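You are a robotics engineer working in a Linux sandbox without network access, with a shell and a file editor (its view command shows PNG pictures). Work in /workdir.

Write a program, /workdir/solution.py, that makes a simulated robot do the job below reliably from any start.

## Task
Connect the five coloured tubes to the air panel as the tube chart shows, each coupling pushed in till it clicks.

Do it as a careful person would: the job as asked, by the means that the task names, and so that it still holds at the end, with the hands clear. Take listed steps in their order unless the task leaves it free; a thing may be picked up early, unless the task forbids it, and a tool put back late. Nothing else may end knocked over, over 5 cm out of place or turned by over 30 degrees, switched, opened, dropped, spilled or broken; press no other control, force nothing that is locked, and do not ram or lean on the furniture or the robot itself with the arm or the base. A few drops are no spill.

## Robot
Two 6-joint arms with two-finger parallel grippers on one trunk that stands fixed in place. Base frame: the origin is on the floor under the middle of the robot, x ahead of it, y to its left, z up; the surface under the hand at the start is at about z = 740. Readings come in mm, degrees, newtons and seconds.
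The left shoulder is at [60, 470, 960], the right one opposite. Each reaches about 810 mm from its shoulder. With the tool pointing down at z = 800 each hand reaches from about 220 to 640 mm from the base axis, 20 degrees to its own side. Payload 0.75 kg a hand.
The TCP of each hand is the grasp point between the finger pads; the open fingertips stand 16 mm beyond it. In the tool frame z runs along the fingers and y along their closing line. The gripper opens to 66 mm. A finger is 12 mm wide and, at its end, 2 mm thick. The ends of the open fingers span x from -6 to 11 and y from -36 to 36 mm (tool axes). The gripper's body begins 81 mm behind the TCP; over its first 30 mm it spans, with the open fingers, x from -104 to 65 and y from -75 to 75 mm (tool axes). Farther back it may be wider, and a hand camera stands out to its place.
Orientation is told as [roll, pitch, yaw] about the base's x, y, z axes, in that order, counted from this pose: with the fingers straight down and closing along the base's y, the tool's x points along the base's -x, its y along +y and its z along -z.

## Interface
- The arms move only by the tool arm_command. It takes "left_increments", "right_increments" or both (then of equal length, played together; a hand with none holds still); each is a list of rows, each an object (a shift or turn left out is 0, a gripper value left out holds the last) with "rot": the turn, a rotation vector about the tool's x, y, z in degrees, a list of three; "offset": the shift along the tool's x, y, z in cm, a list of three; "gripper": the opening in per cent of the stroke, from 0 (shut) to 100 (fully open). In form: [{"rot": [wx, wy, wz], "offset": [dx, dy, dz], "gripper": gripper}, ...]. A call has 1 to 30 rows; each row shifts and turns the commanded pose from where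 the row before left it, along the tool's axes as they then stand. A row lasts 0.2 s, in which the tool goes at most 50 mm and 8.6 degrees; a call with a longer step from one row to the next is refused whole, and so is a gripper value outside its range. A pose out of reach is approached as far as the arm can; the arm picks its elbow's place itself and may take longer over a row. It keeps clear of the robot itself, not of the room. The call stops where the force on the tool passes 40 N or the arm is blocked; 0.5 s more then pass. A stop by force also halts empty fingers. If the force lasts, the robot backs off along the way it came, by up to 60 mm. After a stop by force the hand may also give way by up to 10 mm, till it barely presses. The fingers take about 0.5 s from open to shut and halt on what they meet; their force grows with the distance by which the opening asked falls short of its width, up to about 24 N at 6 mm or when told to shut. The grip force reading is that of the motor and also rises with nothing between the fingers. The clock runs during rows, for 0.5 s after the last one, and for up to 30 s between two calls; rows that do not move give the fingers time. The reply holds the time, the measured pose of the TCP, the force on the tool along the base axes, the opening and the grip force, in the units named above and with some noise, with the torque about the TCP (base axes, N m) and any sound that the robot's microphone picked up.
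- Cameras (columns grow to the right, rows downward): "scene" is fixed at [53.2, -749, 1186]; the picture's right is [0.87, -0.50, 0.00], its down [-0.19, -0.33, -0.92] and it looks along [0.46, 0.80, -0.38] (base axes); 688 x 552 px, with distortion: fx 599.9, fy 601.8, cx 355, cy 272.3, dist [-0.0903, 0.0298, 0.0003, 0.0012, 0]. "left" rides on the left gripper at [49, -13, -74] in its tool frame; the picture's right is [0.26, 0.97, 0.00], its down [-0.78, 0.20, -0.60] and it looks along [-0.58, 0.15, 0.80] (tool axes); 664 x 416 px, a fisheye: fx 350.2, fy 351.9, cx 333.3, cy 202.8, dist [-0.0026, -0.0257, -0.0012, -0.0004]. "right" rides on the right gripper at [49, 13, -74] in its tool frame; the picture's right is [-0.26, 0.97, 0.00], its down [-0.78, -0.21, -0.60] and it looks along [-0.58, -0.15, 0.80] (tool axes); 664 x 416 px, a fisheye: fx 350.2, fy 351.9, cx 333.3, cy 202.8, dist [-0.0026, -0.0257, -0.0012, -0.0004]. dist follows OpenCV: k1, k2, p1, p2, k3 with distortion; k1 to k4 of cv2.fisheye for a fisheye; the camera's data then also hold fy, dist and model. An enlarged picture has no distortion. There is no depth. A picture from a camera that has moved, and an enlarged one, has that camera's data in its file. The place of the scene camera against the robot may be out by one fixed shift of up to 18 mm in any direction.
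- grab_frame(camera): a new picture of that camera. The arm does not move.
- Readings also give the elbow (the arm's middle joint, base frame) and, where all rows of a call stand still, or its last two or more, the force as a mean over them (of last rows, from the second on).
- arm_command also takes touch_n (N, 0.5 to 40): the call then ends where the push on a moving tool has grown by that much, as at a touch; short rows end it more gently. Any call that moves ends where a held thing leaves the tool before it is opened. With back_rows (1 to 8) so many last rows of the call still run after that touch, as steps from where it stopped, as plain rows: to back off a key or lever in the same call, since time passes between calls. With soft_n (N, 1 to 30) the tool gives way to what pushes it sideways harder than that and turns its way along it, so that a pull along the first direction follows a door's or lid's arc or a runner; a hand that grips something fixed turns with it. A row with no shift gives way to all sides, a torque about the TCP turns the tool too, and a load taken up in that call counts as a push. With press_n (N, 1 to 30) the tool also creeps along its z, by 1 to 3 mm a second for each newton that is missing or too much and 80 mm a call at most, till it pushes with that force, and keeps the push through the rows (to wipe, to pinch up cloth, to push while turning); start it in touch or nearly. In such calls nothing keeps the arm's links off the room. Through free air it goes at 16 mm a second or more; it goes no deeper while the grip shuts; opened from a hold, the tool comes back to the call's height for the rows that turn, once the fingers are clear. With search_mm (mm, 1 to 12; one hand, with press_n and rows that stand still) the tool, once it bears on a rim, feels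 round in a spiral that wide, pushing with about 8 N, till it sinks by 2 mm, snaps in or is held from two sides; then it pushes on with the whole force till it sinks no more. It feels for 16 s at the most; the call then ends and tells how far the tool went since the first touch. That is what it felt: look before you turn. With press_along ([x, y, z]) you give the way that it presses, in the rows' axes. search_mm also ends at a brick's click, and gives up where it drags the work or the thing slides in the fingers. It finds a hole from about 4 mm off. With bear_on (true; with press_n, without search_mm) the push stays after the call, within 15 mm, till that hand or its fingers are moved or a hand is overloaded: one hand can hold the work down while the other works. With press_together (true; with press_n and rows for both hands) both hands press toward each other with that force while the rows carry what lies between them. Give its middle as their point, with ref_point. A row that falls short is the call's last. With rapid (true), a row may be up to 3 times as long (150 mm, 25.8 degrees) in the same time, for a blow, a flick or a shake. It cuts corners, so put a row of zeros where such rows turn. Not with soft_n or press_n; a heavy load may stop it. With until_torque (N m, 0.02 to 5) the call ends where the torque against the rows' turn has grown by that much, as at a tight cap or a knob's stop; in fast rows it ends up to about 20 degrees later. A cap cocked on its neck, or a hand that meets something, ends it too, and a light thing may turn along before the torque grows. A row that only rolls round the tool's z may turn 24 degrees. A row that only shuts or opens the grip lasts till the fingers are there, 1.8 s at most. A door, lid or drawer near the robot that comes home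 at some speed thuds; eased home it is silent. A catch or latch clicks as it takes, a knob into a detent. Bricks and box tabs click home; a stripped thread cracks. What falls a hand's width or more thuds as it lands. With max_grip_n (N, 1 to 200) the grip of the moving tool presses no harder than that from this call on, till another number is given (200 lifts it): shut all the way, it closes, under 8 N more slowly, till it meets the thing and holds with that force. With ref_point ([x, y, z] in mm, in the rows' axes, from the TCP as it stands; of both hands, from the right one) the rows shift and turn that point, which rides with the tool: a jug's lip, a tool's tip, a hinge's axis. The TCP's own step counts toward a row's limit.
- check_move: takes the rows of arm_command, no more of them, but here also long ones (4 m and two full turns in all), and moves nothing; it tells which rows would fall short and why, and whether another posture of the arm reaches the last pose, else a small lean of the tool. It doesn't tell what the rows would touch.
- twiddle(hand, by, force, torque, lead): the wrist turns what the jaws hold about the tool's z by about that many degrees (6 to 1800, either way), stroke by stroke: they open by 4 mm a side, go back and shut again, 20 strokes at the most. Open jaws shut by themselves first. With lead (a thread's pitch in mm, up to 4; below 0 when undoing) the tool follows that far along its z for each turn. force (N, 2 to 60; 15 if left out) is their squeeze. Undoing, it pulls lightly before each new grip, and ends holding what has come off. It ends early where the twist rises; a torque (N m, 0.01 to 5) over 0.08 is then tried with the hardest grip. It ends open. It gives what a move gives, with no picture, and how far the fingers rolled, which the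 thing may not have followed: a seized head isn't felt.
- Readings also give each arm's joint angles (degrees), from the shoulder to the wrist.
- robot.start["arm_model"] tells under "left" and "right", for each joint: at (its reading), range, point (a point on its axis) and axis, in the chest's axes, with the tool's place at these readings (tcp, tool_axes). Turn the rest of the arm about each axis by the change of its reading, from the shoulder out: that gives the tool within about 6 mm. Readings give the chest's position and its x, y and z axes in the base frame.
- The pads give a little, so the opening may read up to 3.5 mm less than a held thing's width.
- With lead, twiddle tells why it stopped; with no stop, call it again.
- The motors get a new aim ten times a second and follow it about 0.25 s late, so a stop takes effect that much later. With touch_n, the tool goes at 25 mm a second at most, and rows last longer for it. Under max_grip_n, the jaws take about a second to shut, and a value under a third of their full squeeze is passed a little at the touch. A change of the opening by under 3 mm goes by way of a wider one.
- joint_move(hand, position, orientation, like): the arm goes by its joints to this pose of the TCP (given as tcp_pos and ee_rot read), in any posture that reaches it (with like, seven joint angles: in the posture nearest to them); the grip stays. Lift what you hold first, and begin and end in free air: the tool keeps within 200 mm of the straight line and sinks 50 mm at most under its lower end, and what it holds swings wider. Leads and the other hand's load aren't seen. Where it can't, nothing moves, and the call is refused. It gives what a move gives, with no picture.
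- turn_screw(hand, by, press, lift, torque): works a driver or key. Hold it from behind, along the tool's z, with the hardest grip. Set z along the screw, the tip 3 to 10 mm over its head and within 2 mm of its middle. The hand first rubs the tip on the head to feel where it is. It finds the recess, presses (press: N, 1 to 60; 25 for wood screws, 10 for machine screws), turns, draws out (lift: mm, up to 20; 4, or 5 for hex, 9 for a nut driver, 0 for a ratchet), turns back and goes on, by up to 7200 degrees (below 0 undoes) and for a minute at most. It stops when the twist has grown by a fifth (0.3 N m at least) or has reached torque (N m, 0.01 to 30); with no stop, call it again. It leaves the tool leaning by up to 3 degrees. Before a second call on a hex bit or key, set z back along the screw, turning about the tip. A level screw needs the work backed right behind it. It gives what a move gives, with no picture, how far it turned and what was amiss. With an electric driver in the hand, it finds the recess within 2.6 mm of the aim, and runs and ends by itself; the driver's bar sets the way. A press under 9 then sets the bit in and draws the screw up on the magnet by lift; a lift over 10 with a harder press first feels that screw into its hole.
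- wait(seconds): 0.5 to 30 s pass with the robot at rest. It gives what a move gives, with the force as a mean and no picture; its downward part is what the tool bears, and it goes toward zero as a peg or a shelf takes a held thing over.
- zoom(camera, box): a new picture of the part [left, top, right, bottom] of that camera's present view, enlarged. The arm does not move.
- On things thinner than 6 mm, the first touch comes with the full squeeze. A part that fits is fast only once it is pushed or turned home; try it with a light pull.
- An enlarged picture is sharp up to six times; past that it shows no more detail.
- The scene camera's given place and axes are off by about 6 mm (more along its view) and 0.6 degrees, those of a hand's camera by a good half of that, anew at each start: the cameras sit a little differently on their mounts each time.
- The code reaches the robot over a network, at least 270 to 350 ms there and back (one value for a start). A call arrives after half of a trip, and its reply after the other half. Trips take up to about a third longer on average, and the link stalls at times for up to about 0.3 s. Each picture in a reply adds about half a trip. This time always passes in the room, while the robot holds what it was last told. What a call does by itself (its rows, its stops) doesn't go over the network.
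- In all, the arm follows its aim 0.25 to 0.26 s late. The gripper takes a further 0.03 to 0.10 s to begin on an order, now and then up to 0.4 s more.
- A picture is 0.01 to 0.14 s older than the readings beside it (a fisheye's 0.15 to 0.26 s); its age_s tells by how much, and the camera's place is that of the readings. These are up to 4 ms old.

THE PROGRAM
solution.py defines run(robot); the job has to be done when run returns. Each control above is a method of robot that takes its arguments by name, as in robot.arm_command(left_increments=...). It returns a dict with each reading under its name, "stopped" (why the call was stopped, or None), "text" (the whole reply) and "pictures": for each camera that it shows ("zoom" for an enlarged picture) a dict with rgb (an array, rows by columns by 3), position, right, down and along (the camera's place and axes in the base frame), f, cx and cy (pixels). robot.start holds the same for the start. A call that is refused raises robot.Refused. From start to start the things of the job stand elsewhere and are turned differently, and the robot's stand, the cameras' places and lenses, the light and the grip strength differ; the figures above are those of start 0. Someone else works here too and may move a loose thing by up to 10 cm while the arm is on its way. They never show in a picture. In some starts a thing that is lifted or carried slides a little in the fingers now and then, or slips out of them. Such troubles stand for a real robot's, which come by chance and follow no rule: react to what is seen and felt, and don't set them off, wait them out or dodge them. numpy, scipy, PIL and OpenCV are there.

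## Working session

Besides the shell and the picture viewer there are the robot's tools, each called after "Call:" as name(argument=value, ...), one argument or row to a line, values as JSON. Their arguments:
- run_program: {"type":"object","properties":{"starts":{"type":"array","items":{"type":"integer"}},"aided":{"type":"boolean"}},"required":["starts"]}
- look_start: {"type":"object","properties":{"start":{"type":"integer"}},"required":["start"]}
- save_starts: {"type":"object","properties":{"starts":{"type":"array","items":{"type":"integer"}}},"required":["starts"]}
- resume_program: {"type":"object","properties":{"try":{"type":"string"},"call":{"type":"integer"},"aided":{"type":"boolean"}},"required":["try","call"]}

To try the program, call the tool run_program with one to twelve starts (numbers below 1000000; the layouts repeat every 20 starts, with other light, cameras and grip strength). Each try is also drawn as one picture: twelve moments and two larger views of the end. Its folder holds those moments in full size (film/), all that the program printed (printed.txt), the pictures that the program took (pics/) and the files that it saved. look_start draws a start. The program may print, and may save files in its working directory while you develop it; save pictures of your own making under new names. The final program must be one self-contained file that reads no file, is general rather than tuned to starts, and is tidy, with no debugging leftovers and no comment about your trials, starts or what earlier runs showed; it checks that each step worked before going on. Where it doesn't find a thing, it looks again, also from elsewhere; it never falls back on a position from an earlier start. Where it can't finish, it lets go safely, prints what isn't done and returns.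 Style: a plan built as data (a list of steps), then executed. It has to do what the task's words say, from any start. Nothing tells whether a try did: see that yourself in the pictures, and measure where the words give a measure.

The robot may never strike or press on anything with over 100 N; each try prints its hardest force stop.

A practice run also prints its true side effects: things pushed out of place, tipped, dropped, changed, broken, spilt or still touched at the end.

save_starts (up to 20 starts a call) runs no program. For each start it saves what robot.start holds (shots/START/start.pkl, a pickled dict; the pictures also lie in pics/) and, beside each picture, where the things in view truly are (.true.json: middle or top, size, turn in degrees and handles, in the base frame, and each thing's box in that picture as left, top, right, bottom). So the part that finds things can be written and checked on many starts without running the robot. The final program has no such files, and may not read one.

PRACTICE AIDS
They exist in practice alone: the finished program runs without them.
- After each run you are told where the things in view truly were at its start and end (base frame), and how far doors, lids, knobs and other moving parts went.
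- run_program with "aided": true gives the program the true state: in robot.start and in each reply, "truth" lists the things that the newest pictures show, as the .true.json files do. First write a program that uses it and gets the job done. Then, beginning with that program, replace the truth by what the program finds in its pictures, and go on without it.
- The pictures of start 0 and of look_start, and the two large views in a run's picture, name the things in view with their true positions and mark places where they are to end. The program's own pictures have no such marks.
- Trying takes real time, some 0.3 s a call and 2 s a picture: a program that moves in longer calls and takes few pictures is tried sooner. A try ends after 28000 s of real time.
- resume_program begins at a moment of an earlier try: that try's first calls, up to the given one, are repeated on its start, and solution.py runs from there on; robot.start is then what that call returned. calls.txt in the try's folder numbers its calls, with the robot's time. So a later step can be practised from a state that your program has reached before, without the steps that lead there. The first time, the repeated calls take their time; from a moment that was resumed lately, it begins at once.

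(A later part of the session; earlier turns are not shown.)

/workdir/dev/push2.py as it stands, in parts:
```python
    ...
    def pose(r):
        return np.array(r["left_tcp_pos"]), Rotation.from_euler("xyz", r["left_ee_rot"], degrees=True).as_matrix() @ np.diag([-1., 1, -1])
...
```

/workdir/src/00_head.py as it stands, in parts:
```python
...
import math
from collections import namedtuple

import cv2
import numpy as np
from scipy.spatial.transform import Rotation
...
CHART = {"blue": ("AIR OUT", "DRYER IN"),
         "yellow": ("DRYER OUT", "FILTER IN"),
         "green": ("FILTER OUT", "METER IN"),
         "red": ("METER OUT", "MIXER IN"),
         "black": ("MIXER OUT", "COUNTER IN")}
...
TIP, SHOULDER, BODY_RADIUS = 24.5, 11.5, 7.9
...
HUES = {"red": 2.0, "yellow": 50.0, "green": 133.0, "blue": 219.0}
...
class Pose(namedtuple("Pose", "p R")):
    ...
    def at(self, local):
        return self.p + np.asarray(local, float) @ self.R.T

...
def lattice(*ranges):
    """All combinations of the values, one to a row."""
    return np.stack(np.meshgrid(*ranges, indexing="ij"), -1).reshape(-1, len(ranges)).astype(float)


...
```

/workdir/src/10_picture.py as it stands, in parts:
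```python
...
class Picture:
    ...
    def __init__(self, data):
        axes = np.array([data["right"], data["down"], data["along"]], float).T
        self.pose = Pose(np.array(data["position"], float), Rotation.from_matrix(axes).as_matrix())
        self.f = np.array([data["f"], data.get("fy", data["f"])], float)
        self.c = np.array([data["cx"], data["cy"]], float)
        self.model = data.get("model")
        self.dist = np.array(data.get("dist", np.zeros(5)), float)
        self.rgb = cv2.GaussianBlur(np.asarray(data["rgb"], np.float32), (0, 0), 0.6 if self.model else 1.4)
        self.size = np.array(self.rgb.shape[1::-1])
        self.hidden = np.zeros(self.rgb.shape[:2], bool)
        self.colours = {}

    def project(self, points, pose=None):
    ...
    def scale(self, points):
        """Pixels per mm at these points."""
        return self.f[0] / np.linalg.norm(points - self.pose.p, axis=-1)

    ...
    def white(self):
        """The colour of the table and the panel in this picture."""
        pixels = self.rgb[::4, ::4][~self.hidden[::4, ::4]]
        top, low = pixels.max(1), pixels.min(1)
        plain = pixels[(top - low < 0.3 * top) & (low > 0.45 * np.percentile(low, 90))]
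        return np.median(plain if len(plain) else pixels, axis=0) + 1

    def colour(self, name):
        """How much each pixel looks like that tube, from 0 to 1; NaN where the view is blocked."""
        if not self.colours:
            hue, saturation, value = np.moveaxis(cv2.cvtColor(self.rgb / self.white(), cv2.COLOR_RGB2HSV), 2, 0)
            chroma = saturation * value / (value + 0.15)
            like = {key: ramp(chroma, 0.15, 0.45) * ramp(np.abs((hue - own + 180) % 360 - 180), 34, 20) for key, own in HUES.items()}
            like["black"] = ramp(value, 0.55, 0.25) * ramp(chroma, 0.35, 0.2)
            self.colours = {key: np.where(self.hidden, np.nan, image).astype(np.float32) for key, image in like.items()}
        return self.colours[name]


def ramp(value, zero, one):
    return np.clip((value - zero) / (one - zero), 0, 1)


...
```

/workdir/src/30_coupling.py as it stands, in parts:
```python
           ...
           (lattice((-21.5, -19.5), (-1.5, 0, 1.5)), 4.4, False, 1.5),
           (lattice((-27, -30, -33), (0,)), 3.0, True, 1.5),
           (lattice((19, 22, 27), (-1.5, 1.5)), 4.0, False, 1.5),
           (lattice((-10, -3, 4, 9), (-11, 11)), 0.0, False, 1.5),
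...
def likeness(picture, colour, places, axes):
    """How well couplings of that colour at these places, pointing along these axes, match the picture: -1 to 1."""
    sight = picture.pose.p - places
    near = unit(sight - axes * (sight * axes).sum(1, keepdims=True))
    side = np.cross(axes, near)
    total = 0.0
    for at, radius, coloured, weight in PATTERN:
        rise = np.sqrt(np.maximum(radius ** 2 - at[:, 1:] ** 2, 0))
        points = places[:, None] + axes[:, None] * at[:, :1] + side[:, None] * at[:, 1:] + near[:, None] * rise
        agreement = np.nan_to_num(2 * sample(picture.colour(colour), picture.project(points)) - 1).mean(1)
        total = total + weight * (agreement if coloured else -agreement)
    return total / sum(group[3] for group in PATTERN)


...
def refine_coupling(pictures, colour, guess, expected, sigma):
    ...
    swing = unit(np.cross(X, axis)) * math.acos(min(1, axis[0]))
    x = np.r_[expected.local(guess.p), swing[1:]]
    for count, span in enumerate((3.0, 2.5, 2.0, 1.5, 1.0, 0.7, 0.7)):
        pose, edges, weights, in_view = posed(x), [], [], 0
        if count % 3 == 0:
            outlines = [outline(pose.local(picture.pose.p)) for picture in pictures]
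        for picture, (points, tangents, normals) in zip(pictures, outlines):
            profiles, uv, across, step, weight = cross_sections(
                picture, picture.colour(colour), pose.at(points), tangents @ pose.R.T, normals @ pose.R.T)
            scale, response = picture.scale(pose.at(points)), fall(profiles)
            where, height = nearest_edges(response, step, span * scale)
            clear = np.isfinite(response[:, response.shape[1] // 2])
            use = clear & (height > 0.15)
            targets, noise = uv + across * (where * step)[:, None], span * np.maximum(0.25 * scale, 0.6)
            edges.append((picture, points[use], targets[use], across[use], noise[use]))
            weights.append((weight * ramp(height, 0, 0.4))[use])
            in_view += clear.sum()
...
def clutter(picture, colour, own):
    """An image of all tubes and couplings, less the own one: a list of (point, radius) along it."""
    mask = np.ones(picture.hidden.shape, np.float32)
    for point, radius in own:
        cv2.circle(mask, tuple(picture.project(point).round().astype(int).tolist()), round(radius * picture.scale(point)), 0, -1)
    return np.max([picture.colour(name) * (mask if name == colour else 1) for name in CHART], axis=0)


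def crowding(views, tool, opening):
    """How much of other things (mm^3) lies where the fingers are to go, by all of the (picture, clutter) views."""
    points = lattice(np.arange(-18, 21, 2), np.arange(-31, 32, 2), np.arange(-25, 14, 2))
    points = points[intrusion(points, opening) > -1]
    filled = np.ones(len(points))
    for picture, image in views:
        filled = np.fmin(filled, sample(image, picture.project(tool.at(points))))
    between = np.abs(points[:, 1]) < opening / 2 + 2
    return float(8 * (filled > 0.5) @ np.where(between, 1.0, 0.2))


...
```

View /workdir/v/a.png

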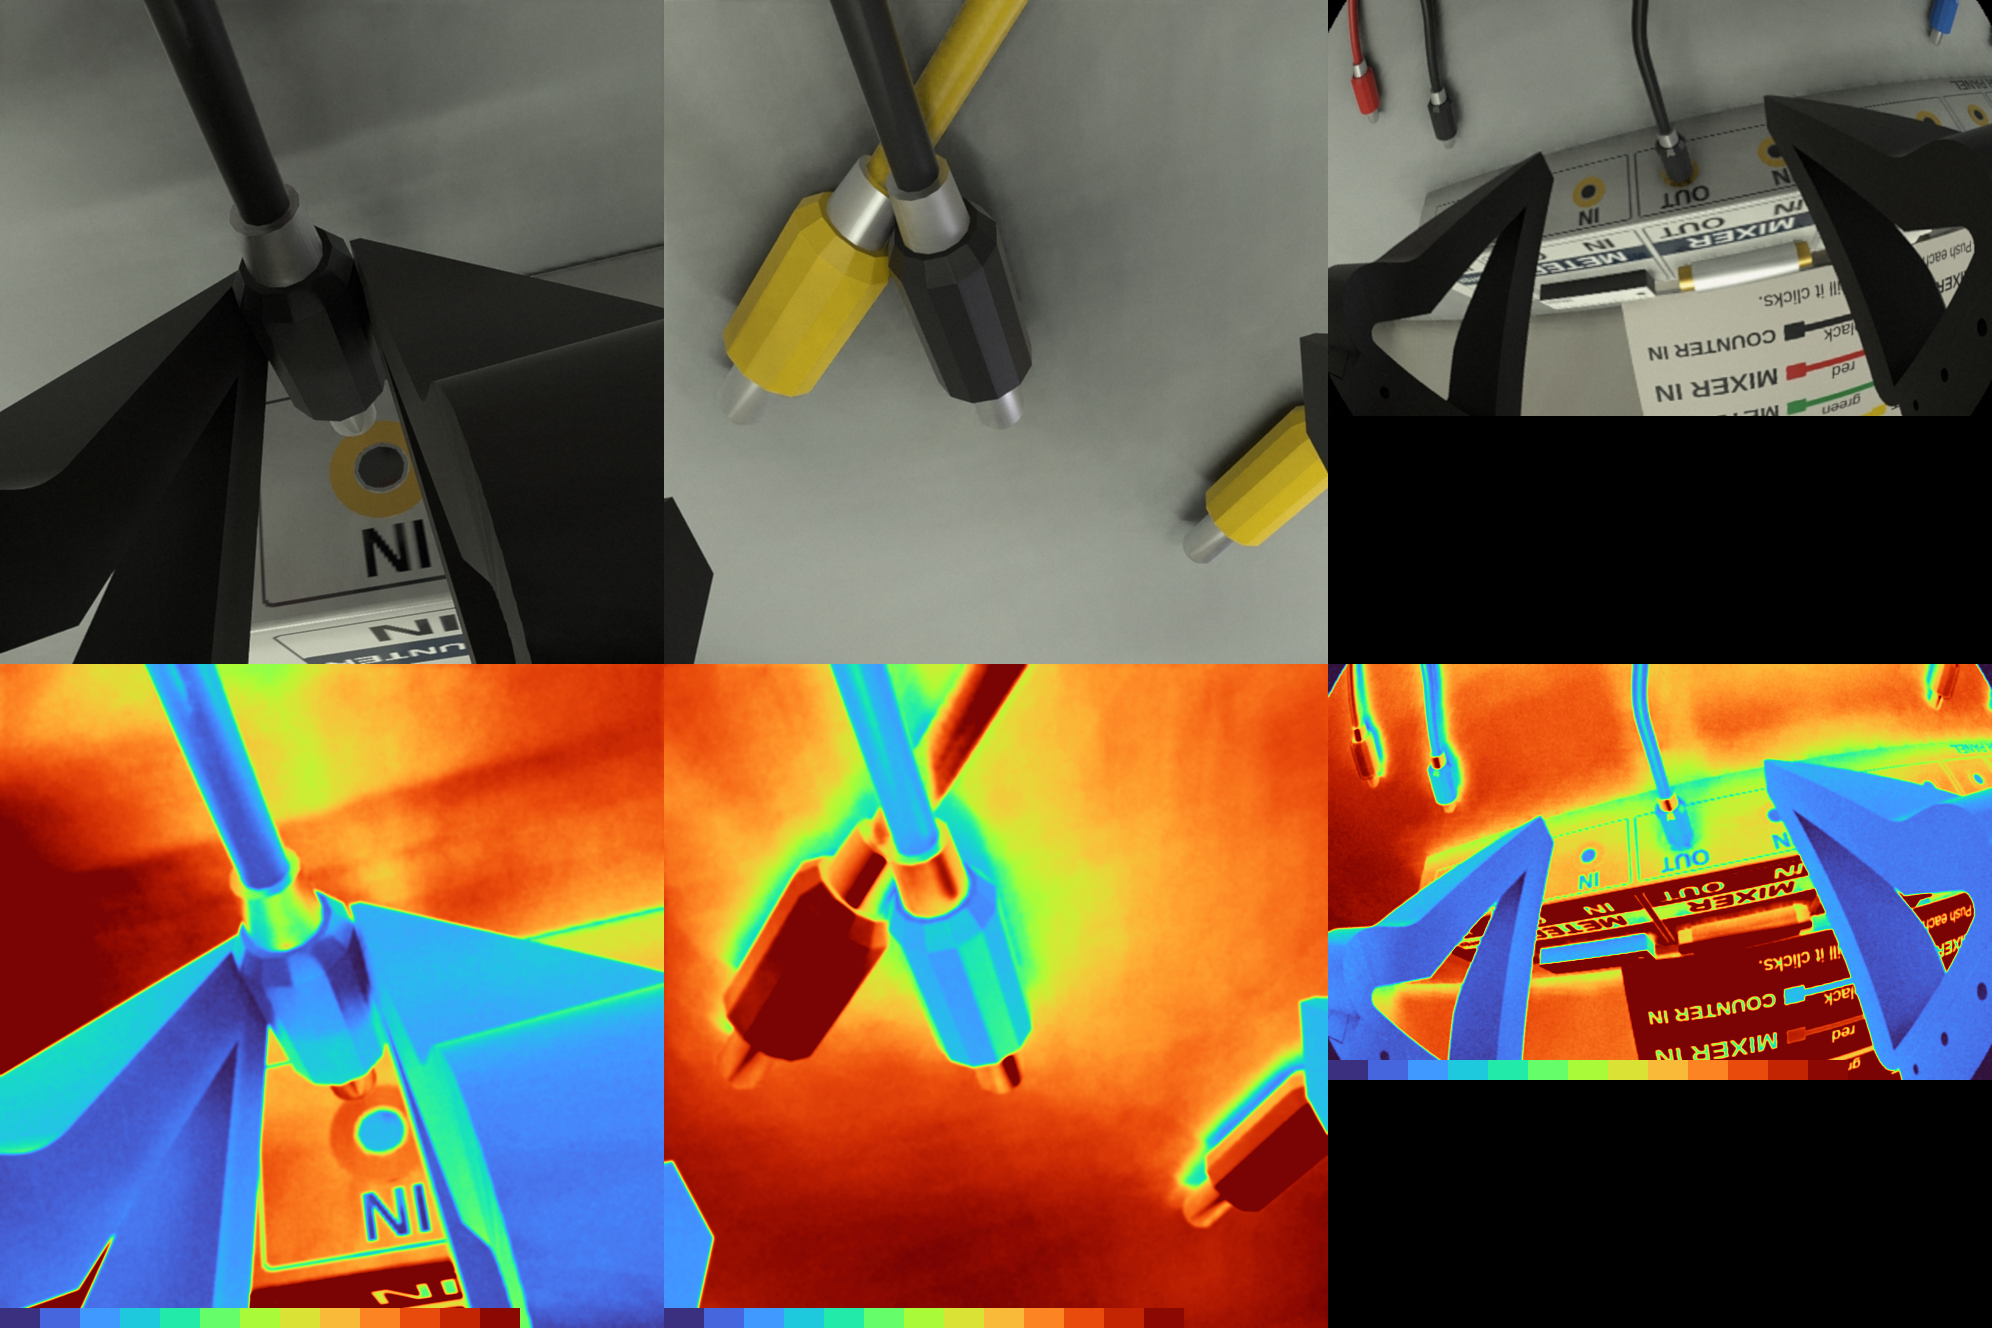

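```bash
cd /workdir && python3 - <<'EOF'
p=open('src/10_picture.py').read()
a=p.index('    def colour(self, name):'); b=p.index('def ramp(')
p=p[:a]+'''    @cached_property
    def colours(self):
        """How much each pixel looks like each tube, from 0 to 1, and how dark it is; NaN where the view is blocked."""
        hue, saturation, value = np.moveaxis(cv2.cvtColor(self.rgb / self.white(), cv2.COLOR_RGB2HSV), 2, 0)
        chroma = saturation * value / (value + 0.15)
        like = {name: ramp(chroma, 0.15, 0.45) * ramp(np.abs((hue - own + 180) % 360 - 180), 34, 20) for name, own in HUES.items()}
        coarse = (100 * np.where(self.hidden, 1, np.clip(value, 0.7, 1.5))[::8, ::8]).astype(np.uint8)
        light = cv2.resize(cv2.medianBlur(coarse, min(round(self.f[0] / 50), 20) * 2 + 1), value.shape[::-1]) / 100
        like["black"] = ramp(value / light, 0.68, 0.4) * ramp(chroma, 0.38, 0.22)
        like["dark"] = 1.4 * ramp(value / light, 1.1, 0.1) * ramp(chroma, 0.55, 0.25)
        return {name: np.where(self.hidden, np.nan, image).astype(np.float32) for name, image in like.items()}


'''+p[b:]
p=p.replace("        self.colours = {}\n","")
open('src/10_picture.py','w').write(p)
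h=open('src/00_head.py').read().replace("from collections import namedtuple\n","from collections import namedtuple\nfrom functools import cached_property\nfrom itertools import permutations, product\n"); open('src/00_head.py','w').write(h)
c=open('src/30_coupling.py').read()
c=c.replace('''                picture, picture.colour(colour), pose.at(points)''','''                picture, picture.colours["dark" if colour == "black" else colour], pose.at(points)''')
c=c.replace('picture.colour(colour)','picture.colours[colour]').replace('picture.colour(name)','picture.colours[name]')
c=c.replace("(lattice((-27, -30, -33), (0,)), 3.0, True, 1.5)","(lattice((-27, -30, -33, -37), (0,)), 3.0, True, 2.0)")
c=c.replace("(lattice((19, 22, 27), (-1.5, 1.5)), 4.0, False, 1.5)","(lattice((19, 22, 27, 33), (-1.5, 1.5)), 4.0, False, 1.5)")
c=c.replace('''    return np.max([picture.colours[name] * (mask if name == colour else 1) for name in CHART], axis=0)
''','''    images = {name: picture.colours[name] * (mask if name == colour else 1) for name in CHART}
    disc = cv2.getStructuringElement(cv2.MORPH_ELLIPSE, (round(2.3 * picture.scale(own[0][0])) * 2 + 1,) * 2)
    images["black"] = cv2.morphologyEx(np.nan_to_num(images["black"]) ** 3, cv2.MORPH_OPEN, disc)
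    return np.max(list(images.values()), axis=0)
''')
c=c.replace('''    between = np.abs(points[:, 1]) < opening / 2 + 2
    return float(8 * (filled > 0.5) @ np.where(between, 1.0, 0.2))
''','''    beside = np.abs(points[:, 1])
    return float(8 * (filled > 0.5) @ np.select([beside < BODY_RADIUS, beside < opening / 2 + 2], [1.0, 0.5], 0.1))
''')
open('src/30_coupling.py','w').write(c)
EOF
python3 dev/t16.py | grep -E "black|port|held"
```

```text
pre black [ 0.7 -0.3 -1.4] 1 0.96
pre black [ 3.1  1.6 -2.8] 0 0.7
prezoom black [ 0.8 -0.2 -1. ] 1 0.89
held black [-3.3 -0.7 14.8] [ 0.8 -0.3 -0.3] 1.1792708227192836 3.508354649267438e-15 0.91
   port (array([-0.8, -0.3, -0.7]), (32, 25, 0))
after black [ 1.3  0.2 -3.3] -1 0.94
after black [-31.7 -18.2  -2.9] -178 0.42
pre black [ 2.8  3.  -7. ] 0 0.94
prezoom black [ 2.   2.2 -5.3] -1 0.91
held black [ 3.4 -0.7 11. ] [ 0.8 -0.6 -0.1] -2.424712435888674 3.000000000000008 0.95
   port (array([-0.5, -0.1, -0.9]), (38, 29, 0))
after black [ 1.  -2.  -1.8] 0 0.85
after black [ -6.   -2.  -32.1] 160 0.45
after black [-37.8  21.1  -0.4] 189 0.42
pre black [ 1.  -0.6 -1.7] 1 0.71
pre black [-35.8  13.   -0.1] 200 0.45
held red [-4.  -0.6 15. ] [0.6 0.1 0.6] 0.9612978484541421 3.508354649267438e-15 0.86
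   port (array([-0.6, -0.2, -0.6]), (34, 27, -3))
after black [-2.7 -0.3 -0.1] 184 0.7
after black [-19.3  27.9 -32.1] 150 0.32
pre black [-1.5 -1.3 -0.1] 184 0.63
held red [ 0.1 -0.  10.8] [-33.8 165.7   1.5] 0.009809920371589046 1.0000000000000049 0.0
   port None
after black [-124.7   22.3   -0.1] -24 0.45
after black [ -2.3 -14.9 -32.1] 160 0.43
after black [-76.   22.7  -0.4] 182 0.39
after black [-29.3   5.4   0.2] -1 0.38
```

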